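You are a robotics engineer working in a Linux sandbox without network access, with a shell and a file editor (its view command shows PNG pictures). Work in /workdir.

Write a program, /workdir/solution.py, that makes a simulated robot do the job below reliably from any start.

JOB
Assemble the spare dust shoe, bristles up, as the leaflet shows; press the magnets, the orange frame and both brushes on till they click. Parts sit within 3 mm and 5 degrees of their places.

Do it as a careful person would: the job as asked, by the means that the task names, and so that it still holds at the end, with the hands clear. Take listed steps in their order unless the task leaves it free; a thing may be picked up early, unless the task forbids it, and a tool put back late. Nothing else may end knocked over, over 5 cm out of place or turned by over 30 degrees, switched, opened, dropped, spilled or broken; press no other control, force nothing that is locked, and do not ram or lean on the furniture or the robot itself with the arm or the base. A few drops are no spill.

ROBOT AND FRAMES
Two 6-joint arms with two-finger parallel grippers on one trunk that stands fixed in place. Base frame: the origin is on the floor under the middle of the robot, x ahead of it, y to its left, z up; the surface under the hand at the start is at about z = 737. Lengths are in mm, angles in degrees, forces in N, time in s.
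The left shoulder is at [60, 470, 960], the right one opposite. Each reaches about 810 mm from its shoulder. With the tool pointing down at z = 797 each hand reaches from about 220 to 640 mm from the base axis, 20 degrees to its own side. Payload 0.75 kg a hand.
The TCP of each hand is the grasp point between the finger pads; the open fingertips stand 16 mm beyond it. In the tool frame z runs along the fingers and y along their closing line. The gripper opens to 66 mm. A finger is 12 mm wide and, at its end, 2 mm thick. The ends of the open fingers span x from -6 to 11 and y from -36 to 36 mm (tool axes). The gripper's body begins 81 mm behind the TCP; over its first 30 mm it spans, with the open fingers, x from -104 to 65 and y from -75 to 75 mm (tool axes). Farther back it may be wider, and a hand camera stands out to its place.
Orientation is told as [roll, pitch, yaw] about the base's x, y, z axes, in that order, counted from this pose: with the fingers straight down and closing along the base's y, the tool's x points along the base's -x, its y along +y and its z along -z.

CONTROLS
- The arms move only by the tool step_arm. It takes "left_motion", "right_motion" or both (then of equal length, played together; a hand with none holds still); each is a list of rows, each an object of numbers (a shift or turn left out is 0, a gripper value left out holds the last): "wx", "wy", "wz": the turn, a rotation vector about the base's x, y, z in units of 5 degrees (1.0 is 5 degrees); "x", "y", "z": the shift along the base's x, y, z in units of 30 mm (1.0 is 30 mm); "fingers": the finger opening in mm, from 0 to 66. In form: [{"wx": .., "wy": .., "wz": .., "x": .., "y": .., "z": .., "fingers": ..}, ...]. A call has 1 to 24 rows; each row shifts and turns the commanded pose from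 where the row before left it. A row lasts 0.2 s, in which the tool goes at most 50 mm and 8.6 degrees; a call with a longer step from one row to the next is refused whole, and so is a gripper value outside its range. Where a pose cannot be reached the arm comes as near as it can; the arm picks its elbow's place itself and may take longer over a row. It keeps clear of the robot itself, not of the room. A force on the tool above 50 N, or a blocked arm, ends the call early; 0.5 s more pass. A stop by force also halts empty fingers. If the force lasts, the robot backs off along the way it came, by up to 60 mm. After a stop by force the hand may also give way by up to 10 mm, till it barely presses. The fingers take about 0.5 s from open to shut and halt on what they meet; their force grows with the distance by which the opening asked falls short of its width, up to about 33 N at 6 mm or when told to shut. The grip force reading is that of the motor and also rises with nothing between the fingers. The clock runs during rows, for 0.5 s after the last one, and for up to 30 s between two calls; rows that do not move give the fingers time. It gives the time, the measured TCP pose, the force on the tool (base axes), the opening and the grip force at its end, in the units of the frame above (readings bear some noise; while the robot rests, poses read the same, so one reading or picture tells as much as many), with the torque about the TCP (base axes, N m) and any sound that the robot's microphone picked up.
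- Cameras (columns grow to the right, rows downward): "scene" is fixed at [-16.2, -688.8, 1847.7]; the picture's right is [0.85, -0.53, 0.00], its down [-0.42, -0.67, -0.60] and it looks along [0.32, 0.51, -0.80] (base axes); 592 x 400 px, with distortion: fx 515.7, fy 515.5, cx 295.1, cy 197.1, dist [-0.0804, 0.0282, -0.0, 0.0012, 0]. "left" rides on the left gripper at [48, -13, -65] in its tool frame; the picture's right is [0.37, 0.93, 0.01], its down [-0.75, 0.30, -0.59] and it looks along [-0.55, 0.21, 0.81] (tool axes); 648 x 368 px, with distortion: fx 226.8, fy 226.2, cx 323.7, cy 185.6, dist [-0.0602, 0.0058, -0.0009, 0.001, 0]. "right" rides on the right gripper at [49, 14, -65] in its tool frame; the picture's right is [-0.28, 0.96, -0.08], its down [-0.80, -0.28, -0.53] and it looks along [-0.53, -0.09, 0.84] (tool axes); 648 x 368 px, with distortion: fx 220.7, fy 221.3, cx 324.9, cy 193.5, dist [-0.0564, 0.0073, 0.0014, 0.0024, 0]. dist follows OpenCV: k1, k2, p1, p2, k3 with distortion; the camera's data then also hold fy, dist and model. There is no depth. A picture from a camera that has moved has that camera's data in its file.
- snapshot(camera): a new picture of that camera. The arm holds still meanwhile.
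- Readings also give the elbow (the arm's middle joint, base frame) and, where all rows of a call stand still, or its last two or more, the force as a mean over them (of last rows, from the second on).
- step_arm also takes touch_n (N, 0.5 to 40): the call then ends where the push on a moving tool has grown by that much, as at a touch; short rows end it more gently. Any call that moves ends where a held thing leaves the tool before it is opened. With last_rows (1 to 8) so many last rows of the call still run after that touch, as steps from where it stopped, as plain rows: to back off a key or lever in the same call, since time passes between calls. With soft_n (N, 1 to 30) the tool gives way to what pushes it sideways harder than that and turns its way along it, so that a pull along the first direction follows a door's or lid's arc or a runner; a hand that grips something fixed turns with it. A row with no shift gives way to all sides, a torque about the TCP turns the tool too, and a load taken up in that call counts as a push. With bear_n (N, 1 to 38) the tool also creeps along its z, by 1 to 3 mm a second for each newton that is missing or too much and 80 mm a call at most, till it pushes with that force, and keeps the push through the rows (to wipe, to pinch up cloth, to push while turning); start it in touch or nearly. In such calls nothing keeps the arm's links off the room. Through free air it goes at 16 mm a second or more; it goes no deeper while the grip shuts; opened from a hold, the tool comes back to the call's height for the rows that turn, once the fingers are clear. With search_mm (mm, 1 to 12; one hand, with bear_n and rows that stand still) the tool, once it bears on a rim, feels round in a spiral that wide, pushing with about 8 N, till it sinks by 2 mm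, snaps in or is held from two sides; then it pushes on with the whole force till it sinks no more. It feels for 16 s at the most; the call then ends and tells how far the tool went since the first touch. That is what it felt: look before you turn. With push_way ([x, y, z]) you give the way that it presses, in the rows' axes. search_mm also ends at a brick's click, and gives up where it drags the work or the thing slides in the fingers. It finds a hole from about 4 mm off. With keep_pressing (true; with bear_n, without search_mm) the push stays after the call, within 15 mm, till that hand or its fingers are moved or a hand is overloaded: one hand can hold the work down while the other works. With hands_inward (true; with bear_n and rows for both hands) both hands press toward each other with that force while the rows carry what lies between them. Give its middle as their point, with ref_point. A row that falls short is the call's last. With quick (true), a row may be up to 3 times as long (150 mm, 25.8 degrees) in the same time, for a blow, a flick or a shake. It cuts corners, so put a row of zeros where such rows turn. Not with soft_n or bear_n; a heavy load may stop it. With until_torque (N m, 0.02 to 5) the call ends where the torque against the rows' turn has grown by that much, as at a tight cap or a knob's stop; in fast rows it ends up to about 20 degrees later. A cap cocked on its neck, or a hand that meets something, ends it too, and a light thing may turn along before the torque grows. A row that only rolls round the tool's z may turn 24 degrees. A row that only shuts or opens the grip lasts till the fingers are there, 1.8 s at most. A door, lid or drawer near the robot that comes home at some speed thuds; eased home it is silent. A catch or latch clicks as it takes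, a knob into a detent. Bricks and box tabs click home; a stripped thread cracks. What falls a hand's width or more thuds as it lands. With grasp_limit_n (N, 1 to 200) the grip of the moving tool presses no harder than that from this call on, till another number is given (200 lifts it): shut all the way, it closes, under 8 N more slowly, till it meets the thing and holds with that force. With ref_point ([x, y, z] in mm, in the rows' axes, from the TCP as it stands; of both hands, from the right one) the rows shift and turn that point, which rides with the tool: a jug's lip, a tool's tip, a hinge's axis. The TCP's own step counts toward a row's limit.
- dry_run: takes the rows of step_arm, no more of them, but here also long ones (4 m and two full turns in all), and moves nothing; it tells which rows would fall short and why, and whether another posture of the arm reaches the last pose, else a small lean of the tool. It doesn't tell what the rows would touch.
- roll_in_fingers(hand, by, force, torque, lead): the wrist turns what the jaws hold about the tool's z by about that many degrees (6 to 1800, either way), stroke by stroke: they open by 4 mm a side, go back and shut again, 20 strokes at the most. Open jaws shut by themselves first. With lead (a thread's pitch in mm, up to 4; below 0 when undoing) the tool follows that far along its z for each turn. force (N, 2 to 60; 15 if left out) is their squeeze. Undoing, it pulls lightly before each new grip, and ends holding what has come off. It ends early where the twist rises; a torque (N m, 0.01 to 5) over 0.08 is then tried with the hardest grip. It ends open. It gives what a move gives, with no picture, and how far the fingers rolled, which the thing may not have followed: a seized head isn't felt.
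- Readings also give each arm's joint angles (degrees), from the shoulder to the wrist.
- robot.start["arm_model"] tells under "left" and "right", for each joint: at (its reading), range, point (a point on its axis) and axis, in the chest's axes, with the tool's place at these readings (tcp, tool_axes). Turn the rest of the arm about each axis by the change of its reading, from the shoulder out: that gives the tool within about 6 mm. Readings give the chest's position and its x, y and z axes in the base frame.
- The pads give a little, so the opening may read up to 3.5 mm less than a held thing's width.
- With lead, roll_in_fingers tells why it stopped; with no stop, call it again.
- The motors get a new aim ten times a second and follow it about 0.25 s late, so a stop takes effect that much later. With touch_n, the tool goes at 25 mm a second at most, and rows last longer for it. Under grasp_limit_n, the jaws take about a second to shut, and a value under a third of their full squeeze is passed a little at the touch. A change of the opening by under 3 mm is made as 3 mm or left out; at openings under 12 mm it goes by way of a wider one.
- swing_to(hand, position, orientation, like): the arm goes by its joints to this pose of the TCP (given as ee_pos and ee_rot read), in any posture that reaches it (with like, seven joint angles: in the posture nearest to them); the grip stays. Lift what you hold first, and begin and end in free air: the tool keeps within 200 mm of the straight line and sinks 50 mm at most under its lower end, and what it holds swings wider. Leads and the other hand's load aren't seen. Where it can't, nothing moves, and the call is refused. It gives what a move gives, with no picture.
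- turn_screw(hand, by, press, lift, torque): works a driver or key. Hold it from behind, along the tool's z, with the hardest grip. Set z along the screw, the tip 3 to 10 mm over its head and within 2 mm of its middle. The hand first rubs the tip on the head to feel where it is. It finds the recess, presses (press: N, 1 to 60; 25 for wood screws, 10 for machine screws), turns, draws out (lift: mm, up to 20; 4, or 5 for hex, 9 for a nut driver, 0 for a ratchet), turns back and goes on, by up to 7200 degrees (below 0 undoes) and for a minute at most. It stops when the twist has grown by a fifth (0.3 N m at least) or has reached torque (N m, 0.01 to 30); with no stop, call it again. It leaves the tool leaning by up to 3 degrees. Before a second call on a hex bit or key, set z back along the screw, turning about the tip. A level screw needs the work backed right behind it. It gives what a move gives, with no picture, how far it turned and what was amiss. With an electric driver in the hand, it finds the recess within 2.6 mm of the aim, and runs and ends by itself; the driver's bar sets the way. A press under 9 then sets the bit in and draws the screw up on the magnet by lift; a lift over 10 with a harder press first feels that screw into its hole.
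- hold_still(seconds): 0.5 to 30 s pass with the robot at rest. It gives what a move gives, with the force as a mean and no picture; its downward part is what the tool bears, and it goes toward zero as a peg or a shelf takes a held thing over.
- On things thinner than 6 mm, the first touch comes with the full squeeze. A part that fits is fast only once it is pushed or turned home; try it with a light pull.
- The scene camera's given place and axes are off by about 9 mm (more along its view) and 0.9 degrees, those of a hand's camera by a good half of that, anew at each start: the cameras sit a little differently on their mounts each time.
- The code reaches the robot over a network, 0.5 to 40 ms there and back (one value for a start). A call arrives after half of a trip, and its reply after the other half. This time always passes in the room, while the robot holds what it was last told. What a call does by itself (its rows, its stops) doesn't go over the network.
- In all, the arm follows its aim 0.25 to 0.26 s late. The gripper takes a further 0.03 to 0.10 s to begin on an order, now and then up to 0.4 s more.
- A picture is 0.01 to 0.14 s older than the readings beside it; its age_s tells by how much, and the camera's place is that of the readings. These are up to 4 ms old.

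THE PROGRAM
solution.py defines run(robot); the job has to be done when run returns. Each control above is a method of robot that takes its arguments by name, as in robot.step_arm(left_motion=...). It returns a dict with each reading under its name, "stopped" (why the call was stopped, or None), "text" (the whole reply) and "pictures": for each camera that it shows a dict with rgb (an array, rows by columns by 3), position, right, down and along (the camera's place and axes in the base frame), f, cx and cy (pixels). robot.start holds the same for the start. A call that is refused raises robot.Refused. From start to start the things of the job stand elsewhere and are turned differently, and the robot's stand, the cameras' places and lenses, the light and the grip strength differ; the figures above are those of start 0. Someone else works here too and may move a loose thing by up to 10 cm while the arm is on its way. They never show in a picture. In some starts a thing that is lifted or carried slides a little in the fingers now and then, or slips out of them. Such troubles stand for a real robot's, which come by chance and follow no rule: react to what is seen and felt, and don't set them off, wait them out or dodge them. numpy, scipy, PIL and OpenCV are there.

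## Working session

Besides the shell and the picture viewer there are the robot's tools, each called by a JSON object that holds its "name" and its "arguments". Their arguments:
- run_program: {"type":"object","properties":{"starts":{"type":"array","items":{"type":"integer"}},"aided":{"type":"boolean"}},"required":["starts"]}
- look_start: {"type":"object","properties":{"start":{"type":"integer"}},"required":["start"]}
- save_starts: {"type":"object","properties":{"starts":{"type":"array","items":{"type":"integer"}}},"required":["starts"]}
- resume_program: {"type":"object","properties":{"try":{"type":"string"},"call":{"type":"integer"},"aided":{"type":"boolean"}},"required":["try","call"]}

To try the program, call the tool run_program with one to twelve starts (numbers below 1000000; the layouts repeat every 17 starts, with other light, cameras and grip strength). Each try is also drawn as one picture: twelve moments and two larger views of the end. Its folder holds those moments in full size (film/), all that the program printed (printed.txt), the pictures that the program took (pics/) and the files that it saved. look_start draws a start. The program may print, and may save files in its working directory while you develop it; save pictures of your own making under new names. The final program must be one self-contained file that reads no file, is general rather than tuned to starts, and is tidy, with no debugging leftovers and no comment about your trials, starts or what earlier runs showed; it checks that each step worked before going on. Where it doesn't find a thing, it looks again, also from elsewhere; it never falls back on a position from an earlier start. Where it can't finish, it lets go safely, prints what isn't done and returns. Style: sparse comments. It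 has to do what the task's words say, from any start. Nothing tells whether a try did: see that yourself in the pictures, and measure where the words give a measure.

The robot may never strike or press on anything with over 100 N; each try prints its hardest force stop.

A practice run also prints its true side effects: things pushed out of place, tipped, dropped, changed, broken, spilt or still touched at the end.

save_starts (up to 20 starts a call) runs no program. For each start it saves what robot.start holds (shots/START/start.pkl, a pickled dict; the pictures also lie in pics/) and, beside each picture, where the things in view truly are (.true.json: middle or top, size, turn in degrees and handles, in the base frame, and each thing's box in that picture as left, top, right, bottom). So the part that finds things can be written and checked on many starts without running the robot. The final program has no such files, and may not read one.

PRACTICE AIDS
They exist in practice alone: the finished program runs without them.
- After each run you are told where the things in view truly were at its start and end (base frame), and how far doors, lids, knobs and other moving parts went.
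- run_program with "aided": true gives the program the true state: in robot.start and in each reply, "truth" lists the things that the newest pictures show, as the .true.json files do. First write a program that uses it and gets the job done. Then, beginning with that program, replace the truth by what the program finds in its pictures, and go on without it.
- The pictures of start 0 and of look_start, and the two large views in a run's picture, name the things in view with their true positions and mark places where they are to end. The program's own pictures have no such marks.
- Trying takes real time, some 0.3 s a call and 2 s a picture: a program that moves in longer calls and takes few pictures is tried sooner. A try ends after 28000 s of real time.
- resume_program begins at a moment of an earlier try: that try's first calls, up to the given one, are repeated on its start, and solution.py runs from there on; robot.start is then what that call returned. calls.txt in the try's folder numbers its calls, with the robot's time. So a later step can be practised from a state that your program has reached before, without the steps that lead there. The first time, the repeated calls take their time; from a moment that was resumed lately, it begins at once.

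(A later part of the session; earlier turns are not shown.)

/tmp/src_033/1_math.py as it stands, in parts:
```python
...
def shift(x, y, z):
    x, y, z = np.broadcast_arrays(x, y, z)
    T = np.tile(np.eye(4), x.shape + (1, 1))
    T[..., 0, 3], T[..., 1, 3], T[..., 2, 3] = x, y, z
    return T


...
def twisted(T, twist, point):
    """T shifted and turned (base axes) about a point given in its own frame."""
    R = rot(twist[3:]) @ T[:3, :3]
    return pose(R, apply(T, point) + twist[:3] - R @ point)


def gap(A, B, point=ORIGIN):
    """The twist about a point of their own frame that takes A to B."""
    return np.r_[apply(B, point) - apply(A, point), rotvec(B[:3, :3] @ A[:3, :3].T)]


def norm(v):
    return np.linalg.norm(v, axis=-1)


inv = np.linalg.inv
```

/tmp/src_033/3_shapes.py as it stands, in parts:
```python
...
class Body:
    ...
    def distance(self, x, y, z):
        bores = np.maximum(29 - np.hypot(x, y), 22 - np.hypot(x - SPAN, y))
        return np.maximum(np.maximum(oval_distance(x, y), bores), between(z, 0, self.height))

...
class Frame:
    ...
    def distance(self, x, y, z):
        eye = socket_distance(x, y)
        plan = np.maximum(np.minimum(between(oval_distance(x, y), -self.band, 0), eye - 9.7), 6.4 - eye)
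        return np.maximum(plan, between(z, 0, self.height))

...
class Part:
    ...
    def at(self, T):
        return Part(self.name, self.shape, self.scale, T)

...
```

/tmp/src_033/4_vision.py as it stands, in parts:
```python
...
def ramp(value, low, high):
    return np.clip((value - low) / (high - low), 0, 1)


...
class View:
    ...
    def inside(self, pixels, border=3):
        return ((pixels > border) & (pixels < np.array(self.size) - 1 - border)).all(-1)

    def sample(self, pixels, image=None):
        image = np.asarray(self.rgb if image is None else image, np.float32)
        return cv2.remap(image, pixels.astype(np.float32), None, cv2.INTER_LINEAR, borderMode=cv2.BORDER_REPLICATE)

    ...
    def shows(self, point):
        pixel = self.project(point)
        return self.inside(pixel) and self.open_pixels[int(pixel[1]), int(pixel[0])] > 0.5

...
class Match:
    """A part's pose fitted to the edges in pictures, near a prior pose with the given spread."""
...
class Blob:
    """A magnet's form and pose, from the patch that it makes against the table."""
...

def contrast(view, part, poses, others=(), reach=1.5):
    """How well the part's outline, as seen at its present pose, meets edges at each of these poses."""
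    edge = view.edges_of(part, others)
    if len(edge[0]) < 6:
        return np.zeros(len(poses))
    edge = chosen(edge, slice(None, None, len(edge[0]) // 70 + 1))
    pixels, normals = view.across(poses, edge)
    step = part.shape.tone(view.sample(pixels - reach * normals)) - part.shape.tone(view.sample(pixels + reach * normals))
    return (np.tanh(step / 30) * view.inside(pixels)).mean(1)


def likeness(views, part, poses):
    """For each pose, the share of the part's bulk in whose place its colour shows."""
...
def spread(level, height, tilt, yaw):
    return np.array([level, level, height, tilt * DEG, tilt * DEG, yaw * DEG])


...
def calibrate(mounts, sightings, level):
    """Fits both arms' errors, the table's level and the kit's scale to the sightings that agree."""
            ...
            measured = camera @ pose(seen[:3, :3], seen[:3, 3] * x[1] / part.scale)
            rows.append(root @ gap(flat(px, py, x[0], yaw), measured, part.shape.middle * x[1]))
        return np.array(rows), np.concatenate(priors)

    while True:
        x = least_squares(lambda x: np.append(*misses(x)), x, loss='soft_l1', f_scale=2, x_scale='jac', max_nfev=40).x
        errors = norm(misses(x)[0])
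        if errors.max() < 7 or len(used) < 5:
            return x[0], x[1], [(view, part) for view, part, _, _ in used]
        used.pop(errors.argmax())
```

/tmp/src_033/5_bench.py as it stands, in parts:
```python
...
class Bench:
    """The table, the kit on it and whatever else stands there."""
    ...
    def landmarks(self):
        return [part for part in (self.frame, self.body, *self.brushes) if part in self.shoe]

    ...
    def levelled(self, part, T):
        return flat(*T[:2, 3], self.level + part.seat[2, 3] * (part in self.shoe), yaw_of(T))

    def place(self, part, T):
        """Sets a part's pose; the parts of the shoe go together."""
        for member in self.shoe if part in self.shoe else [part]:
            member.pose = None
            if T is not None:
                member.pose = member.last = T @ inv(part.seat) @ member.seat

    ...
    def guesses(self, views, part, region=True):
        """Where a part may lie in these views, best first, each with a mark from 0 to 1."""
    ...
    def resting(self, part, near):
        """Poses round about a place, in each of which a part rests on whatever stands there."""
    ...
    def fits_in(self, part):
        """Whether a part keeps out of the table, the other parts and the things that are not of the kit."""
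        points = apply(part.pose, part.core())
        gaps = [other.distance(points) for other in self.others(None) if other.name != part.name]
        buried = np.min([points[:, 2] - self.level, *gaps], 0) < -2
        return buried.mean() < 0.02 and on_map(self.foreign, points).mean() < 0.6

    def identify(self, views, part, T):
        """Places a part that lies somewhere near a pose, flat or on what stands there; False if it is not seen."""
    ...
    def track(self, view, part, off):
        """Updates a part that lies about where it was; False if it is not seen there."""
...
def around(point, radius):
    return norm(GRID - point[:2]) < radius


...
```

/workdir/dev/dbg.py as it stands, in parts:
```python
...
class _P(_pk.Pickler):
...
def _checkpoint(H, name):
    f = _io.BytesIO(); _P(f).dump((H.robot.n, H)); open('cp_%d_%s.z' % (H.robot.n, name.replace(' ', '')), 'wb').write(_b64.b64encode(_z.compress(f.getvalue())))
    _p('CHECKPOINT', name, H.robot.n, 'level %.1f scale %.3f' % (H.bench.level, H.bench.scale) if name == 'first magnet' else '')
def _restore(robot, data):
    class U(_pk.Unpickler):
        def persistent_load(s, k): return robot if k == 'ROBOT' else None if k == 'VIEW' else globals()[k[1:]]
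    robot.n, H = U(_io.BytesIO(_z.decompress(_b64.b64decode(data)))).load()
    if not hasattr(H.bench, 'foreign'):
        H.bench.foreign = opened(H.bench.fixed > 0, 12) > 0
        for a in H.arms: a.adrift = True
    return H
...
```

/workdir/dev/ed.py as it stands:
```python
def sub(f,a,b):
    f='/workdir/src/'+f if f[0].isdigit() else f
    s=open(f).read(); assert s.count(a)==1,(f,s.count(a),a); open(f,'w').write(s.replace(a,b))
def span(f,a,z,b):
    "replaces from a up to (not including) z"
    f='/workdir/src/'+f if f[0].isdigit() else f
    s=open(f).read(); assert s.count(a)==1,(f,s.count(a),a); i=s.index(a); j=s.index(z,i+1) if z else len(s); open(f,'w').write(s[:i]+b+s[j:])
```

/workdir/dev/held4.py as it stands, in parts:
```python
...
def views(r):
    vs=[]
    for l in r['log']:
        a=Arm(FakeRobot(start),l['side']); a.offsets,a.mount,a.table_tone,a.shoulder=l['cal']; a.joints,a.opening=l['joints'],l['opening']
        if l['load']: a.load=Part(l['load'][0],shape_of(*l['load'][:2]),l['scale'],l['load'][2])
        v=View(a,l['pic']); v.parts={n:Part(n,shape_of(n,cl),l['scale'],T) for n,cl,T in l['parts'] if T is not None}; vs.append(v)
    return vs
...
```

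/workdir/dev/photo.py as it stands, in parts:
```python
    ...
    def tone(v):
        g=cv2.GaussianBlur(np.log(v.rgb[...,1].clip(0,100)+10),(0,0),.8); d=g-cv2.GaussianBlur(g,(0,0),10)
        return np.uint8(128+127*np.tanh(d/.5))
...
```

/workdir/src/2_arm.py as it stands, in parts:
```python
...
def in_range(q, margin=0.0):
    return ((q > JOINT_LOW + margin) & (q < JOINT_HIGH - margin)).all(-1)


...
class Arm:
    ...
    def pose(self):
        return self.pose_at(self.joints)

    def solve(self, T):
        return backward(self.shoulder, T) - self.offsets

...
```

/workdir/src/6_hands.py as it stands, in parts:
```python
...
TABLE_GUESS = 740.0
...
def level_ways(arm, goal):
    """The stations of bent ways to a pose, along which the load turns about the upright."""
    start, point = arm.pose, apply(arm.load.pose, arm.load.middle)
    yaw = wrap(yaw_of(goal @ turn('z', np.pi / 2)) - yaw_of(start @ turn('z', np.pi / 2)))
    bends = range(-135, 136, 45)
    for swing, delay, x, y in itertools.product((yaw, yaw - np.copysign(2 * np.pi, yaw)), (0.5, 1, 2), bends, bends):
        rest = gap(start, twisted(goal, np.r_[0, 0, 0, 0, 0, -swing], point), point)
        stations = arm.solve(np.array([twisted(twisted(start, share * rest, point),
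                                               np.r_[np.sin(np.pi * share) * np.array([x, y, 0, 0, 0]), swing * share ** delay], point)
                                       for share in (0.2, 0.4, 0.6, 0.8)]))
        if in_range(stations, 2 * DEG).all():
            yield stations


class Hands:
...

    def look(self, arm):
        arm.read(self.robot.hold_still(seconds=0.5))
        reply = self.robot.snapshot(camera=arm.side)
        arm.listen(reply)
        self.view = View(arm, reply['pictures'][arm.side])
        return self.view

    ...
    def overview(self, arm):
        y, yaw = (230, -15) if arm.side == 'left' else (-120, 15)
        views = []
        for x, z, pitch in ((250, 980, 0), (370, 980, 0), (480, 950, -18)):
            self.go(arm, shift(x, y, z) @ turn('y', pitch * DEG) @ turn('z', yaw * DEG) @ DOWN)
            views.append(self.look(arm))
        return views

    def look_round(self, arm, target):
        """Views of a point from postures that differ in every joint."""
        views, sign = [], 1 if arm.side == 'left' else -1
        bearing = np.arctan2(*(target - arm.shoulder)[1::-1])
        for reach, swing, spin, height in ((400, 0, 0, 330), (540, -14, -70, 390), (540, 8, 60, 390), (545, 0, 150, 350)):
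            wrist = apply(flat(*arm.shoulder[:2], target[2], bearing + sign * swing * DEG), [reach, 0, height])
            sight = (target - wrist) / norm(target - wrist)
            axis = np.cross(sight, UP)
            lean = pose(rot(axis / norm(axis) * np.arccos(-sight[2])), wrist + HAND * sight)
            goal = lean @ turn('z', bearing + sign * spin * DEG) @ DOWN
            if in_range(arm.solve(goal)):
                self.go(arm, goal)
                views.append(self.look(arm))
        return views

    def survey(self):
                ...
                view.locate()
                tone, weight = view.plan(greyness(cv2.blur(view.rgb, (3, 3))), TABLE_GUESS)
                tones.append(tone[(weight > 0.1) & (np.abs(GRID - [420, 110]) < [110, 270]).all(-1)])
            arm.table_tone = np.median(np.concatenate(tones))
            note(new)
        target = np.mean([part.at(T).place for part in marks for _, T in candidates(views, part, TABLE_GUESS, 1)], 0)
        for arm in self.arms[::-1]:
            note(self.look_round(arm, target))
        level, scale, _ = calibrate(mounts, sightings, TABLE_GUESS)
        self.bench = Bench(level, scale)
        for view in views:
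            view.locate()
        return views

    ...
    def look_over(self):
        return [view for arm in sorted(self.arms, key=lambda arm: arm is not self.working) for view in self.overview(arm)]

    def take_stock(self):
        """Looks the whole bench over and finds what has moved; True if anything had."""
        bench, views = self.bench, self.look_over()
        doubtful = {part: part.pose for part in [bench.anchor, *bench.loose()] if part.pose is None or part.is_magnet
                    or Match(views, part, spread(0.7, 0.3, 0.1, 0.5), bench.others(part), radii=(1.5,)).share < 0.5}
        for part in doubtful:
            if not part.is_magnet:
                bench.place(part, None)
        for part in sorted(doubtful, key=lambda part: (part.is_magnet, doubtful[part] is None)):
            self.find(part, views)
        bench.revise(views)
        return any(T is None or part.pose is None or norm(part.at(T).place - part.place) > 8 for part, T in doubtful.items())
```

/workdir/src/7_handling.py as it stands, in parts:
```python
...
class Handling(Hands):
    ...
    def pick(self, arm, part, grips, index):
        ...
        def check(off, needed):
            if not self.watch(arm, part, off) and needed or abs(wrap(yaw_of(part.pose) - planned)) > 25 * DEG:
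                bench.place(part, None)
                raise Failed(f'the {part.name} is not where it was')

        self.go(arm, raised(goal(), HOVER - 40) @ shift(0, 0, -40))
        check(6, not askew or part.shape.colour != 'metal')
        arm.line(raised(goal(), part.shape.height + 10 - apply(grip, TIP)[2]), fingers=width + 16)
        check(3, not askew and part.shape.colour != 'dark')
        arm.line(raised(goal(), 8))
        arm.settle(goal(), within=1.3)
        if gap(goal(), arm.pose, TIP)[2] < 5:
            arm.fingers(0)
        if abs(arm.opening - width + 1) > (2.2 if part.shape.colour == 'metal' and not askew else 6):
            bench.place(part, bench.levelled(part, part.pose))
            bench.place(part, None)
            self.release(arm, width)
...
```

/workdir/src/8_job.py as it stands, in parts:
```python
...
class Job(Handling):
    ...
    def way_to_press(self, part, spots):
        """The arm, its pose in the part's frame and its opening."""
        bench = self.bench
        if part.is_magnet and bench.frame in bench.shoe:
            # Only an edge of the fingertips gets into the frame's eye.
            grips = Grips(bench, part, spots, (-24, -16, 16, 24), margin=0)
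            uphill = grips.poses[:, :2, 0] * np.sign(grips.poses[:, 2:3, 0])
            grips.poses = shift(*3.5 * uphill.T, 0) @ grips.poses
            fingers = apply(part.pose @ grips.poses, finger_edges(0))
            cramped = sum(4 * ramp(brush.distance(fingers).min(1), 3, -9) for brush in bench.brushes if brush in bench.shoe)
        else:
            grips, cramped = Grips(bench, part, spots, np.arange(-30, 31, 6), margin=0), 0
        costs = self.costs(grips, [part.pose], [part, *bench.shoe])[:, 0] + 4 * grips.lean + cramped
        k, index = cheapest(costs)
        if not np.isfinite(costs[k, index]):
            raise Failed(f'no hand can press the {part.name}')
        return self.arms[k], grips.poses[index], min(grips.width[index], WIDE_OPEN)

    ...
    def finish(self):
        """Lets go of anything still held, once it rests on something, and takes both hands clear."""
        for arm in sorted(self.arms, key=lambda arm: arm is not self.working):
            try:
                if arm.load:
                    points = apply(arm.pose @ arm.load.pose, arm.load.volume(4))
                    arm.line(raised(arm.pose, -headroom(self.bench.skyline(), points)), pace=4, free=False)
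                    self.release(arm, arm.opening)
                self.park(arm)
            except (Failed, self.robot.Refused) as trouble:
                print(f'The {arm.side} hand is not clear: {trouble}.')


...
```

```bash
cd /workdir && cat src/5_*.py; cat dev/ed.py
```

```text
# ---------------------------------------------------------------- the bench

HOVER, CARRY, ROOM, SHADOW = 75.0, 28.0, 14.0, 27.0
PLATFORM_EDGE, PLATFORM_TOP = 212.0, 838.0


def box(x0, x1, y, z0, z1):
    """Points on the skin of a box that lies evenly about y = 0."""
    axes = [np.linspace(a, b, int((b - a) / 22) + 2) for a, b in ((x0, x1), (-y, y), (z0, z1))]
    return np.array([p for p in itertools.product(*axes) if p[0] in (x0, x1) or abs(p[1]) == y or p[2] == z1])


HAND_SKIN = np.vstack([box(-30, 30, 75, -105, -65), box(-104, -40, 22, -135, -93), box(40, 66, 30, -85, -55),
                       box(-38, 38, 38, -225, -150)[::2]])


def finger_edges(opening):
    back = np.array([0, 6, 14, 26, 42, 62.0])
    x0, x1, y0, y1 = Fingers(opening).section(back)
    return np.vstack([np.c_[x, side * y, TIP[2] - back] for x in (x0, x1) for y in (y0, y1) for side in (1, -1)])


def on_map(chart, points):
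    cells = np.rint((points[..., :2] - GRID[0, 0]) / CELL).astype(int)
    return chart[cells[..., 0].clip(0, chart.shape[0] - 1), cells[..., 1].clip(0, chart.shape[1] - 1)]


class Bench:
    """The table, the kit on it and whatever else stands there."""

    def __init__(self, level, scale):
        self.level, self.scale = level, scale
        self.body = Part('body', Body(), scale)
        self.frame = Part('frame', Frame(), scale, seat=(0, 0, 16))
        self.brushes = [Part('wide brush', Brush(45, 1), scale, seat=(0, 0, 26)),
                        Part('narrow brush', Brush(47, -1), scale, seat=(0, 0, 26))]
        self.inserts = [Part('collar', Collar(), scale, seat=(0, 0, 4)),
                        Part('grille', Grille(), scale, seat=(SPAN, 0, 10))]
        self.magnets = [Part(name, LyingMagnet(), scale, seat=(*socket, 10))
                        for name, socket in zip(('first magnet', 'second magnet'), SOCKETS)]
        self.parts = [self.body, self.frame, *self.brushes, *self.inserts, *self.magnets]
        self.shoe = [self.body]
        self.fixed = np.zeros(GRID.shape[:2], np.float32)
        self.bare = np.ones(GRID.shape[:2], np.uint8)
        self.foreign = np.zeros(GRID.shape[:2], bool)

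    def others(self, part):
        return [other for other in self.parts if other is not part and other.pose is not None]

    def company(self, part, T):
        """What may hide a part that lies at this pose."""
        if part not in self.shoe:
            return self.others(part)
        return ([member.at(T @ inv(part.seat) @ member.seat) for member in self.shoe]
                + [other.at(other.last) for other in self.loose() if other.last is not None])

    @property
    def anchor(self):
        """The part by which the shoe is best seen."""
        return self.landmarks()[0]

    def landmarks(self):
        return [part for part in (self.frame, self.body, *self.brushes) if part in self.shoe]

    def loose(self):
        return [part for part in self.parts if part not in self.shoe]

    def askew(self, part):
        """Whether a loose part rests on something other than the table."""
        return part.pose[2, 3] > self.level + 2 or tilt_of(part.pose) > 2 * DEG

    def levelled(self, part, T):
        return flat(*T[:2, 3], self.level + part.seat[2, 3] * (part in self.shoe), yaw_of(T))

    def place(self, part, T):
        """Sets a part's pose; the parts of the shoe go together."""
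        for member in self.shoe if part in self.shoe else [part]:
            member.pose = None
            if T is not None:
                member.pose = member.last = T @ inv(part.seat) @ member.seat

    def join(self, part):
        self.shoe.append(part)
        self.place(self.body, self.body.last)

    def presume_on_seat(self, part):
        """Metal hardly shows on the body: a part lost over its seat is placed there, for the fingers to feel."""
        if part.shape.colour != 'metal' or self.body.pose is None or not self.askew(part.at(part.last)):
            return False
        seat = self.body.pose @ part.seat
        if norm((part.last - seat)[:2, 3]) < 14:
            part.shape = Magnet() if part.is_magnet else part.shape
            self.place(part, seat)
        return part.pose is not None

    def footprint(self, part):
        """The distance of each cell of the map from a part."""
        return part.distance(np.dstack([GRID, np.full(GRID.shape[:2], part.pose[2, 3] + 4)]))

    def chart(self, views, likely_bare=False):
        """Maps the free table, and the height of all that is no part, from where the table shows."""
        views = [view.without(self.others(None)) for view in views]

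        def shows(z, benefit=-0.03):
            plans = [view.plan(view.colours['table'] - 0.35, self.level + z) for view in views]
            return (sum(vote * np.sqrt(weight) for vote, weight in plans) + benefit > 0).astype(np.uint8)

        nearest = np.min([self.footprint(part) for part in self.others(None)], 0)
        bare = opened(shows(0, 0.06 * ((nearest < 50) | likely_bare) - 0.03) | (nearest < 8), 6)
        patches = cv2.findContours(closed(opened(bare, 9), 45), cv2.RETR_EXTERNAL, cv2.CHAIN_APPROX_SIMPLE)[0]
        table = cv2.fillConvexPoly(np.zeros_like(bare), cv2.convexHull(max(patches, key=cv2.contourArea)), 1)
        self.bare = cv2.medianBlur(bare | (nearest < SHADOW), 3) * table
        height = np.full(table.shape, 290.0)
        for z in (90, 70, 56, 44, 34, 26, 18):
            height[shows(z) > 0] = z
        # What hides much of the table, as a leaflet does, leans back from its foot.
        taken = (self.bare == 0) & (np.cumsum(cv2.erode(table, disc(15)), 0) > 0)
        taken &= table + opened(taken, 45) > 0
        depth = GRID[..., 0] - np.maximum.accumulate(GRID[..., 0] * ~taken)
        self.fixed = (np.minimum(height, 30 + 2.2 * depth) * taken).astype(np.float32)
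        self.fixed[GRID[..., 0] < PLATFORM_EDGE] = PLATFORM_TOP - self.level

    def revise(self, views):
        """Takes off the map what has gone; with all parts found, whatever else stands there is foreign."""
        bare, fixed, complete = self.bare, self.fixed, self.others(None) == self.parts
        self.chart(views, bare)
        come = opened(self.fixed * cv2.erode(bare, disc(12)) * complete > 0, 6) > 0
        gone = (self.bare > 0) & (self.fixed == 0)
        self.fixed, self.bare = np.where(come, self.fixed, fixed * ~gone), (self.bare | bare) * ~come
        self.foreign = (opened(self.fixed * (1 - self.bare) > 0, 12) > 0) & (self.foreign | complete)

    def guesses(self, views, part, region=True):
        """Where a part may lie in these views, best first, each with a mark from 0 to 1."""
        others, found = self.others(part), []
        rivals = [other for other in others if part.shape.colour in ('metal', other.shape.colour)]
        allowed = closed(self.bare, 30) * region * ~self.foreign
        for other in rivals:
            allowed = allowed * (self.footprint(other) > 3)
        if part.is_magnet:
            allowed = allowed * (room_in(opened(self.fixed > 0, 15) == 0) > 10)
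        clear = [view.without(others) for view in views] if part.is_magnet else views
        for score, T in candidates(clear, part, self.levelled(part, np.eye(4))[2, 3], 6 + 14 * part.is_magnet, allowed):
            guess = part.at(T)
            if part.is_magnet:
                near = np.argsort([norm(view.eye - guess.place) + 999 * (not view.shows(guess.place)) for view in clear])
                match = max((Blob(views[k], guess, others, 6) for k in near[:3]), key=lambda blob: blob.share)
            else:
                match = Match(views, guess, spread(5, 0.5, 0.1, 10), self.company(part, T), radii=(5, 4, 2.5, 2.5, 1.5))
            points = apply(match.pose, part.volume(4))
            if all((other.distance(points) < 0).mean() < 0.15 for other in rivals):
                found.append((score * max(match.share, 0.6 * (part in self.shoe[1:])), self.levelled(part, match.pose)))
        return sorted(found, key=lambda guess: -guess[0])

    def match(self, view, part, T, off):
        """The best match for a part shifted and turned a little from a pose, at the same level."""
        part, others = part.at(T), self.company(part, T)
        if part.is_magnet:
            return Blob(view, part, others, off)
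        steps = np.linspace(-off, off, 2 * int(off / 1.2) + 1)
        yaws = np.linspace(-off, off, 5) if part.shape.symmetry == 1 else [0]
        starts = []
        for yaw in yaws:
            turned = twisted(T, np.r_[0, 0, 0, 0, 0, yaw * DEG], part.middle)
            poses = shift(*np.array(list(itertools.product(steps, steps))).T, 0) @ turned
            scores = contrast(view, part.at(turned), poses, others, reach=2.0)
            starts.append((scores.max(), poses[scores.argmax()]))
        doubt = spread(off / 2, 0.02, 0.01, max(yaws[-1] / 2, 0.01))
        return max((Match([view], part, doubt, others, start=start, radii=(4, 2.5, 1.5))
                    for start in (T, max(starts, key=lambda item: item[0])[1])), key=lambda match: match.share)

    def resting(self, part, near):
        """Poses round about a place, in each of which a part rests on whatever stands there."""
        steps, yaws = np.arange(-40, 41, 4.0), np.arange(0, max(2 * np.pi / part.shape.symmetry, 0.01), 10 * DEG)
        x, y, yaw = np.array(list(itertools.product(steps + near[0], steps + near[1], yaws))).T
        turned = turn('z', yaw) @ shift(-part.middle[0], 0, 0)
        sole = part.volume(3)
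        sole = apply(turned, RANDOM.permutation(sole[sole[:, 2] < 1])[:70])
        ground = self.level + on_map(self.heights([part], 0), sole + np.c_[x, y, 0 * x][:, None])
        tips = np.array([np.eye(4)] + [pose(rot(tilt * DEG * turn('z', way * DEG)[:3, 0]), ORIGIN)
                                       for tilt in range(5, 36, 6) for way in range(0, 360, 20)])
        heights = np.array([(ground - sole @ tip[2, :3]).max(1) for tip in tips])
        return shift(x, y, heights.min(0)) @ tips[heights.argmin(0)] @ turned

    def fits_in(self, part):
        """Whether a part keeps out of the table, the other parts and the things that are not of the kit."""
        points = apply(part.pose, part.core())
        gaps = [other.distance(points) for other in self.others(None) if other.name != part.name]
        buried = np.min([points[:, 2] - self.level, *gaps], 0) < -2
        return buried.mean() < 0.02 and on_map(self.foreign, points).mean() < 0.6

    def identify(self, views, part, T):
        """Places a part that lies somewhere near a pose, flat or on what stands there; False if it is not seen."""
        view, guess = views[-1], part.at(T)
        starts = [self.levelled(part, T)] + [T for _, T in self.guesses([view], part, around(guess.place, 35))[:2]]
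        if part in self.shoe[1:]:
            match, mark = max(((self.match(view, mark, start @ inv(part.seat) @ mark.seat, 6), mark)
                               for start in starts for mark in self.landmarks()), key=lambda item: item[0].sure * item[0].count)
            self.place(mark, self.levelled(mark, match.pose) if match.sure else None)
            return match.sure
        level = [self.match(view, part, start, 6) for start in starts]
        marks = {match: match.share + 0.1 for match in level if match.sure}
        if not part.is_magnet and (part not in self.shoe or len(self.shoe) == 1):
            marks = {match: mark for match, mark in marks.items() if self.fits_in(part.at(match.pose))}
            if max(marks.values(), default=0) < 0.95:
                poses = self.resting(part, guess.place)
                for start in poses[np.argsort(-likeness(views[-7:], guess, poses))[:16]]:
                    match = Match([view], part.at(start), spread(3, 2, 3, 5), self.others(part), radii=(7, 4, 4, 2.5, 1.5))
                    if match.sure and self.fits_in(part.at(match.pose)):
                        marks[match] = match.share
                marks = {match: mark + likeness(views[-7:], guess, match.pose[None])[0] for match, mark in marks.items()}
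        if marks:
            match = max(marks, key=marks.get)
            part.shape = match.shape
            flat_on_table = norm(gap(self.levelled(part, match.pose), match.pose, part.middle) / spread(9, 3, 3, 9)) < 1
            self.place(part, self.levelled(part, match.pose) if flat_on_table else match.pose)
        return bool(marks)

    def track(self, view, part, off):
        """Updates a part that lies about where it was; False if it is not seen there."""
        match = self.match(view, part, part.pose, off)
        if not match.whole or part.is_magnet and off < 4 and 0.5 < match.share < 0.8:
            return True
        if not match.sure or type(match.shape) is not type(part.shape):
            return False
        self.place(part, twisted(part.pose, gap(part.pose, match.pose, part.middle) * [1, 1, 0, 0, 0, 1], part.middle))
        if isinstance(part.shape, Grille):
            part.pose = along_spokes(view, part)
        return True

    def follow(self, view, part, off):
        """Tracks a loose part, or the shoe by whichever of its large parts shows; True if it was seen."""
        if part in self.shoe:
            return any(self.track(view, mark, off) for mark in self.landmarks())
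        # A dark part's edges can vanish in its own shadow.
        return (self.track(view, part, off)
                or part.shape.colour == 'dark' and likeness([view], part, part.pose[None])[0] > 0.86)

    def on_pegs(self, view, brush):
        """Whether both ends of a fitted brush show where the frame's pegs are."""
        match = max((Match([view], brush, spread(3, 2, 3, 4), self.others(brush), radii=radii)
                     for radii in ((4, 2.5, 1.5), (10, 7, 4, 2.5, 1.5))), key=lambda match: match.share)
        holes = brush.shape.holes * brush.scale
        return match.share > 0.65 and norm((apply(match.pose, holes) - apply(brush.pose, holes))[:, :2]).max() < 3

    def surprise(self, view):
        """What has changed, if the view shows the table in a part's place or a thing on the free table."""
        for part in self.others(None):
            if part.shape.colour != 'metal' and norm(part.place - view.eye) < 320 and view.table_in(part) > 0.35:
                return f'the {part.name} has moved'
        thing, weight = view.plan(view.colours['thing'], self.level)
        new = (thing > 0.8) & (weight > 0.5) & (cv2.erode(self.bare, disc(12)) > 0)
        cells = np.c_[GRID[new], np.full(new.sum(), self.level + 1)]
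        rays = cells[:, None] + (view.eye - cells)[:, None] * np.linspace(0, 1, 50)[:, None]
        new[new] = headroom(cv2.dilate(self.skyline(), disc(21)), rays) > 0
        return 'something stands on the free table' if opened(new, 6).sum() > 50 else None

    def heights(self, skipped, pegs):
        """The height above the table of all parts but the skipped ones."""
        heights = np.zeros_like(self.fixed)
        for part in self.parts:
            T = part.last if part in self.shoe else part.pose
            if T is not None and part not in skipped:
                top = T[2, 3] - self.level + (part.shape.height + pegs * (part is self.frame)) * part.scale
                heights = np.maximum(heights, np.float32(top) * (self.footprint(part.at(T)) < 1.5))
        return heights

    def skyline(self, skipped=()):
        return np.maximum(self.fixed, self.heights(skipped, PEG)) + np.float32(self.level)

    def spots(self, part, count, region=True, skipped=()):
        """Poses with room for a part in a region of the table."""
        skipped = [other for other in self.parts if other.name == part.name or other in skipped]
        free = cv2.erode(self.bare, disc(ROOM)) * region * (self.skyline(skipped) < self.level + 1)
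        room = room_in(free)
        if room.max() <= ROOM:
            raise Failed(f'no room for the {part.name}')
        points = part.volume(6)
        cells = RANDOM.choice(GRID[room > ROOM], 12000)
        poses = flat(*cells.T, self.level, RANDOM.uniform(-np.pi, np.pi, len(cells))) @ shift(-part.middle[0], 0, 0)
        for point in points[points[:, 2] < 1][::2]:
            poses = poses[on_map(room, apply(poses, point)) > ROOM]
        return poses[:count]

    def detour(self, part, spots):
        """The cost of carrying a part to each spot and on to the body, and of leaving it near an edge."""
        places = apply(spots, part.middle)
        edge = on_map(room_in(self.bare), places)
        return (norm(places - part.place) + norm(places - self.body.last[:3, 3])) / 600 + 0.8 * ramp(edge, 110, 30)


def room_in(region):
    return cv2.distanceTransform(region.astype(np.uint8), cv2.DIST_L2, 5).clip(0, len(GRID)) * CELL


def around(point, radius):
    return norm(GRID - point[:2]) < radius


def headroom(chart, points):
    return (points[..., 2] - on_map(chart, points)).min(-1)


class Grips:
    """The ways to hold a part, as tool poses in its frame, leaning about the closing line."""

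    def __init__(self, bench, part, grips=None, leans=(0, -12, 12, -24, 24, -36, 36), margin=16):
        rows = itertools.product(part.shape.grips if grips is None else grips, (0, np.pi), leans)
        x, y, z, across, width, half_turn, lean = np.array([(*grip, a, b * DEG) for grip, a, b in rows]).T
        self.poses = (flat(x * part.scale, y * part.scale, z * part.scale, across + half_turn - np.pi / 2)
                      @ shift(3 * np.sin(lean), 0, 4.9 * np.abs(np.sin(lean))) @ turn('y', -lean) @ DOWN @ shift(*-TIP))
        self.bench, self.part, self.lean, self.width = bench, part, np.abs(lean), width * part.scale
        self.lever = np.hypot(x - part.shape.middle[0], y)
        self.skew = np.abs(np.sin(2 * across)) * (part.shape.symmetry == 2)
        self.fingers = np.array([finger_edges(min(w + margin, WIDE_OPEN)) for w in self.width])

    @cached_property
    def strain(self):
        """How likely the part is to turn in each grip: by its weight, or because the fingers' shafts meet it."""
        points = self.part.volume(2)
        clash = np.array([-Fingers(width).distance(*apply(inv(T), points).T).min()
                          for T, width in zip(self.poses, self.width)])
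        return 0.025 * self.lever + 2 * self.skew + 0.4 * (clash - 1.5).clip(0) ** 2

    def costs(self, arm, poses, skipped, only=True):
        """How awkward each grip is with the part at each pose; infinite where the hand does not get there."""
        skyline = self.bench.skyline(skipped[:1])
        tight, *roomy = (cv2.dilate(skyline, disc(room)) for room in (15, 30, 54))
        beside = cv2.dilate(self.bench.skyline(skipped), disc(6))
        costs = np.full((len(poses), len(self.poses)), np.inf)
        pairs = np.argwhere(np.broadcast_to(only, costs.shape))
        for batch in np.array_split(pairs, len(pairs) // 3000 + 1):
            tools = np.asarray(poses)[batch[:, 0]] @ self.poses[batch[:, 1]]
            q = arm.solve(tools)
            fits = in_range(q, 3 * DEG) & in_range(arm.solve(raised(tools, HOVER)), 1 * DEG)
            batch, tools, q = chosen((batch, tools, q), fits)
            skin, fingers = apply(tools, HAND_SKIN), apply(tools, self.fingers[batch[:, 1]])
            cost = (sum(0.4 * ramp(headroom(chart, skin), 12, 0) for chart in roomy)
                    + 0.5 * ramp(q[:, 2], 62 * DEG, 39 * DEG) + 0.5 * ramp(q[:, 4], 35 * DEG, 17 * DEG)
                    + 0.2 * ramp(np.abs(q[:, 5]), 90 * DEG, 170 * DEG) + 0.3 * np.abs(q[:, 3]))
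            clear = (headroom(tight, skin) > 7) & (headroom(beside, fingers) > 0)
            costs[tuple(batch[clear].T)] = cost[clear]
        return costs


def sub(f,a,b):
    f='/workdir/src/'+f if f[0].isdigit() else f
    s=open(f).read(); assert s.count(a)==1,(f,s.count(a),a); open(f,'w').write(s.replace(a,b))
def span(f,a,z,b):
    "replaces from a up to (not including) z"
    f='/workdir/src/'+f if f[0].isdigit() else f
    s=open(f).read(); assert s.count(a)==1,(f,s.count(a),a); i=s.index(a); j=s.index(z,i+1) if z else len(s); open(f,'w').write(s[:i]+b+s[j:])
```

```bash
cd /workdir && awk 'length>120 {print FILENAME":"FNR": "length}' src/*.py; sed -n 36,165p src/4_vision.py; python3 -m pyflakes --version; python3 -m pycodestyle --version
```

```text
src/4_vision.py:279: 122
src/5_bench.py:145: 121
src/5_bench.py:197: 128
src/5_bench.py:207: 123
src/5_bench.py:210: 121
src/6_hands.py:22: 135
src/6_hands.py:108: 122
src/6_hands.py:223: 122
src/6_hands.py:236: 125
src/8_job.py:164: 124
        self.locate()
        self.load = [arm.load.at(self.tool @ arm.load.pose)] if arm.load else []

    def locate(self):
        self.tool = self.arm.pose_at(self.joints)
        self.pose = self.tool @ self.arm.mount
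        self.eye = self.pose[:3, 3]
        self.fingers = Part('fingers', Fingers(self.opening), T=self.tool)

    def gain(self, r):
        k1, k2, _, _, k3 = self.lens
        return 1 + r * (k1 + r * (k2 + r * k3))

    def project(self, points):
        local = (points - self.eye) @ self.pose[:3, :3]
        depth = np.maximum(local[..., 2], 1)
        x, y = local[..., 0] / depth, local[..., 1] / depth
        r = np.minimum(x * x + y * y, self.widest)
        gain, near, (p1, p2) = self.gain(r), r < self.widest, self.lens[2:4]
        return np.stack([x * gain + near * (2 * p1 * x * y + p2 * (r + 2 * x * x)),
                         y * gain + near * (p1 * (r + 2 * y * y) + 2 * p2 * x * y)], -1) * self.focal + self.centre

    def inside(self, pixels, border=3):
        return ((pixels > border) & (pixels < np.array(self.size) - 1 - border)).all(-1)

    def sample(self, pixels, image=None):
        image = np.asarray(self.rgb if image is None else image, np.float32)
        return cv2.remap(image, pixels.astype(np.float32), None, cv2.INTER_LINEAR, borderMode=cv2.BORDER_REPLICATE)

    def hidden(self, points, things, margin=0.0):
        sight = self.eye - points
        length = norm(sight)[:, None]
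        steps = np.minimum(np.r_[0.8, 1.6:60:1.8, 62:110:4], length)
        samples = points[:, None] + sight[:, None] * (steps / length)[..., None]
        covered = np.zeros(len(points), bool)
        for thing in things:
            covered |= thing.distance(samples).min(1) < margin
        return covered

    def behind(self, thing, points, margin=1.0, depth=135):
        sight = points - self.eye
        length = norm(sight)[:, None]
        samples = self.eye + sight[:, None] * (np.minimum(np.linspace(12, depth, 62), length) / length)[..., None]
        return thing.distance(samples).min(1) < margin

    def rays(self, step):
        """A grid of pixels and the directions in which they look."""
        pixels = np.float32(np.dstack(np.meshgrid(*(np.arange(1.5, size, step) for size in self.size))))
        K = np.array([[self.focal[0], 0, self.centre[0]], [0, self.focal[1], self.centre[1]], [0, 0, 1]])
        plain = cv2.undistortPoints(pixels.reshape(-1, 1, 2), K, self.lens).reshape(-1, 2)
        rays = np.c_[plain, np.ones(len(plain))] @ self.pose[:3, :3].T
        return pixels, rays / norm(rays)[:, None]

    @cached_property
    def open_pixels(self):
        """1 where the fingers and their load leave the view free."""
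        pixels, rays = self.rays(4)
        free = ~self.behind(self.fingers, self.eye + 250 * rays, 1.5)
        for load in self.load:
            free &= ~self.behind(load, self.eye + 250 * rays, 5, 250)
        return cv2.resize(free.reshape(pixels.shape[:2]).astype(np.float32), self.size)

    @cached_property
    def colours(self):
        """For each kind of surface, how much each pixel looks like it, judged against the table."""
        rgb = cv2.GaussianBlur(self.rgb, (0, 0), 0.7)
        warm = greyness(rgb) - self.arm.table_tone
        bare = (np.abs(warm) < 12) & (rgb[..., 2] > 45) & (self.open_pixels > 0.9)
        red, green, blue = np.moveaxis(rgb / (np.median(rgb[bare], 0) if bare.sum() > 500 else 110), -1, 0)
        other, dim = np.maximum(ramp(warm, 14, 28), ramp(red, 1.55, 1.8)), ramp(blue, 0.62, 0.42)
        orange = ramp(warm, 80, 120) * ramp(red, 1.15, 1.45)
        marks = {'table': (1 - other) * (1 - dim), 'thing': ramp(warm, 14, 28),
                 'orange': orange, 'dark': dim * (1 - orange),
                 'white': other * ramp(np.minimum(green, blue + 0.2), 1.0, 1.25),
                 'metal': other * ramp(warm, 130, 100) * ramp(green, 0.25, 0.4)}
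        return {name: np.float16(mark) for name, mark in marks.items()}

    def without(self, parts):
        """This view with what these parts cover left out."""
        view = copy(self)
        view.colours, view.open_pixels = self.colours, self.open_pixels.copy()
        for part in parts:
            pixels = self.project(apply(part.pose, part.volume(3)))
            mask = np.ones(self.rgb.shape[:2], np.uint8)
            mask[tuple(np.rint(pixels[self.inside(pixels, 0)]).astype(int).T[::-1])] = 0
            view.open_pixels *= cv2.erode(mask, disc(2 + 4 * self.focal[0] / norm(part.place - self.eye), 1))
        return view

    def shows(self, point):
        pixel = self.project(point)
        return self.inside(pixel) and self.open_pixels[int(pixel[1]), int(pixel[0])] > 0.5

    def plan(self, image, z):
        """An image laid on the map's grid at the level z, and how much each cell of it counts."""
        points = np.dstack([GRID, np.full(GRID.shape[:2], z)])
        pixels = self.project(points)
        sharp = (self.eye[2] - z) / norm(points - self.eye) ** 3 * 1e5
        return self.sample(pixels, image), self.sample(pixels, self.open_pixels) * self.inside(pixels) * sharp

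    def table_in(self, part):
        """The share of a part's bulk in whose place the table shows."""
        pixels = self.project(apply(part.pose[None], part.core()))
        return np.mean(self.sample(pixels, self.colours['table'] * self.open_pixels) * self.inside(pixels))

    def edges_of(self, part, others=()):
        """The part's visible outline, as points, tangents and outward directions in its own frame."""
        points, tangents, outward = part.shape.outline(apply(inv(part.pose), self.eye) / part.scale)
        edge = points * part.scale, tangents, outward
        edge = chosen(edge, self.inside(self.project(apply(part.pose, edge[0]))))
        if isinstance(part.shape, Fingers) or not len(edge[0]):
            return edge
        world = apply(part.pose, edge[0])
        near = [other for other in [*others, *self.load]
                if other.name != part.name and norm(other.place - part.place) < 260]
        return chosen(edge, ~(self.hidden(world, [part], -0.15) | self.hidden(world, near, 0.5)
                              | self.behind(self.fingers, world)))

    def across(self, T, edge):
        """Pixels of an outline and its outward normals in the picture."""
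        pixels = self.project(apply(T, edge[0]))
        along = self.project(apply(T, edge[0] + 0.05 * edge[1])) - pixels
        normals = along[..., ::-1] * [1, -1] / (norm(along)[..., None] + 1e-12)
        out = self.project(apply(T, edge[0] + 0.05 * edge[2])) - pixels
        return pixels, normals * np.sign((out * normals).sum(-1))[..., None]

    def seek(self, pixels, normals, tone, radius):
        """For each outline point, the offset of the best matching edge along its normal, or nan."""
        steps = np.arange(-radius - 2.5, radius + 2.51, 0.25)
        profile = tone(self.sample(pixels[:, None] + normals[:, None] * steps[None, :, None]))
        slope = -4 * gaussian_filter1d(profile, 2.6, axis=1, order=1)
python3.13: No module named pyflakes
python3.13: No module named pycodestyle
```

```bash
cd /workdir/dev && cp -r ../src /tmp/src_034 && cat > /tmp/e.py <<'E'
from ed import *
sub('4_vision.py', """    step = part.shape.tone(view.sample(pixels - reach * normals)) - part.shape.tone(view.sample(pixels + reach * normals))
    return (np.tanh(step / 30) * view.inside(pixels)).mean(1)""",
"""    inner, outer = (part.shape.tone(view.sample(pixels + side * reach * normals)) for side in (-1, 1))
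    return (np.tanh((inner - outer) / 30) * view.inside(pixels)).mean(1)""")
sub('4_vision.py', "            return x[0], x[1], [(view, part) for view, part, _, _ in used]", "            return x[0], x[1]")
sub('6_hands.py', "level, scale, _ = calibrate(mounts, sightings, TABLE_GUESS)\n        self.bench = Bench(level, scale)", "self.bench = Bench(*calibrate(mounts, sightings, TABLE_GUESS))")
sub('5_bench.py', """                near = np.argsort([norm(view.eye - guess.place) + 999 * (not view.shows(guess.place)) for view in clear])
                match = max((Blob(views[k], guess, others, 6) for k in near[:3]), key=lambda blob: blob.share)""",
"""                ranges = [norm(view.eye - guess.place) + 999 * (not view.shows(guess.place)) for view in clear]
                match = best_of(Blob(views[k], guess, others, 6) for k in np.argsort(ranges)[:3])""")
sub('5_bench.py', """        return max((Match([view], part, doubt, others, start=start, radii=(4, 2.5, 1.5))
                    for start in (T, max(starts, key=lambda item: item[0])[1])), key=lambda match: match.share)""",
"""        return best_of(Match([view], part, doubt, others, start=start, radii=(4, 2.5, 1.5))
                       for start in (T, max(starts, key=lambda item: item[0])[1]))""")
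sub('5_bench.py', """        match = max((Match([view], brush, spread(3, 2, 3, 4), self.others(brush), radii=radii)
                     for radii in ((4, 2.5, 1.5), (10, 7, 4, 2.5, 1.5))), key=lambda match: match.share)""",
"""        match = best_of(Match([view], brush, spread(3, 2, 3, 4), self.others(brush), radii=radii)
                        for radii in ((4, 2.5, 1.5), (10, 7, 4, 2.5, 1.5)))""")
sub('4_vision.py', "def contrast(view", """def best_of(matches):
    return max(matches, key=lambda match: match.share)


def contrast(view""")
span('5_bench.py', "    def identify(self", "    def track(self", '''    def identify(self, views, part, T):
        """Places a part that lies somewhere near a pose, flat or on what stands there; False if it is not seen."""
        view, recent, guess = views[-1], views[-7:], part.at(T)
        starts = [self.levelled(part, T)] + [T for _, T in self.guesses([view], part, around(guess.place, 35))[:2]]
        if part in self.shoe[1:]:
            matches = [(self.match(view, mark, start @ inv(part.seat) @ mark.seat, 6), mark)
                       for start in starts for mark in self.landmarks()]
            match, mark = max(matches, key=lambda item: item[0].sure * item[0].count)
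            self.place(mark, self.levelled(mark, match.pose) if match.sure else None)
            return match.sure
        level = [self.match(view, part, start, 6) for start in starts]
        marks = {match: match.share + 0.1 for match in level if match.sure}
        if not part.is_magnet and (part not in self.shoe or len(self.shoe) == 1):
            marks = {match: mark for match, mark in marks.items() if self.fits_in(part.at(match.pose))}
            if max(marks.values(), default=0) < 0.95:
                poses, others = self.resting(part, guess.place), self.others(part)
                for start in poses[np.argsort(-likeness(recent, guess, poses))[:16]]:
                    match = Match([view], part.at(start), spread(3, 2, 3, 5), others, radii=(7, 4, 4, 2.5, 1.5))
                    if match.sure and self.fits_in(part.at(match.pose)):
                        marks[match] = match.share
                marks = {match: mark + likeness(recent, guess, match.pose[None])[0] for match, mark in marks.items()}
        if marks:
            match = max(marks, key=marks.get)
            part.shape, levelled = match.shape, self.levelled(part, match.pose)
            flat_on_table = norm(gap(levelled, match.pose, part.middle) / spread(9, 3, 3, 9)) < 1
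            self.place(part, levelled if flat_on_table else match.pose)
        return bool(marks)

''')
span('6_hands.py', "        stations = arm.solve(np.array([twisted(twisted", "        if in_range(stations", '''        poses = [twisted(shift(*np.sin(np.pi * share) * np.array([x, y, 0])) @ twisted(start, share * rest, point),
                         np.r_[0, 0, 0, 0, 0, swing * share ** delay], point) for share in (0.2, 0.4, 0.6, 0.8)]
        stations = arm.solve(np.array(poses))
''')
sub('6_hands.py', """        for reach, swing, spin, height in ((400, 0, 0, 330), (540, -14, -70, 390), (540, 8, 60, 390), (545, 0, 150, 350)):
""", """        postures = (400, 0, 0, 330), (540, -14, -70, 390), (540, 8, 60, 390), (545, 0, 150, 350)
        for reach, swing, spin, height in postures:
""")
sub('6_hands.py', """        return [view for arm in sorted(self.arms, key=lambda arm: arm is not self.working) for view in self.overview(arm)]""",
"""        return [view for arm in self.working_first() for view in self.overview(arm)]""")
sub('6_hands.py', """    def look(self, arm):""", """    def working_first(self):
        return sorted(self.arms, key=lambda arm: arm is not self.working)

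    def look(self, arm):""")
sub('8_job.py', "for arm in sorted(self.arms, key=lambda arm: arm is not self.working):", "for arm in self.working_first():")
sub('6_hands.py', """        return any(T is None or part.pose is None or norm(part.at(T).place - part.place) > 8 for part, T in doubtful.items())""",
"""        return any(T is None or part.pose is None or norm(part.at(T).place - part.place) > 8
                   for part, T in doubtful.items())""")
sub('8_job.py', """            cramped = sum(4 * ramp(brush.distance(fingers).min(1), 3, -9) for brush in bench.brushes if brush in bench.shoe)""",
"""            cramped = sum(4 * ramp(brush.distance(fingers).min(1), 3, -9)
                          for brush in bench.brushes if brush in bench.shoe)""")
sub('7_handling.py', "check(3, not askew and part.shape.colour != 'dark')", "check(3, not askew and not isinstance(part.shape, (Brush, Collar, Grille)))")
sub('/workdir/dev/dbg.py', "_P(f).dump((H.robot.n, H));", "H._pics = {k: dict(v, rgb=np.zeros_like(v['rgb'])) for k, v in H.robot.start['pictures'].items()}; _P(f).dump((H.robot.n, H));")
sub('/workdir/dev/dbg.py', "    if not hasattr(H.bench, 'foreign'):", "    if hasattr(H, '_pics'): robot.start = dict(robot.start, pictures=H._pics)\n    if not hasattr(H.bench, 'foreign'):")
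E
PYTHONPATH=. python3 /tmp/e.py && cd .. && awk 'length>120 {print FILENAME":"FNR": "length}' src/*.py; dev/build.sh dev/dbg.py; grep -n "calibrate(" dev/*.py | head
```

```text
dev/t3.py:6:    z,s,used=calibrate({a:(a.mount,np.linalg.cholesky(a.fit.information).T) for a in arms.values()},S,740)
```

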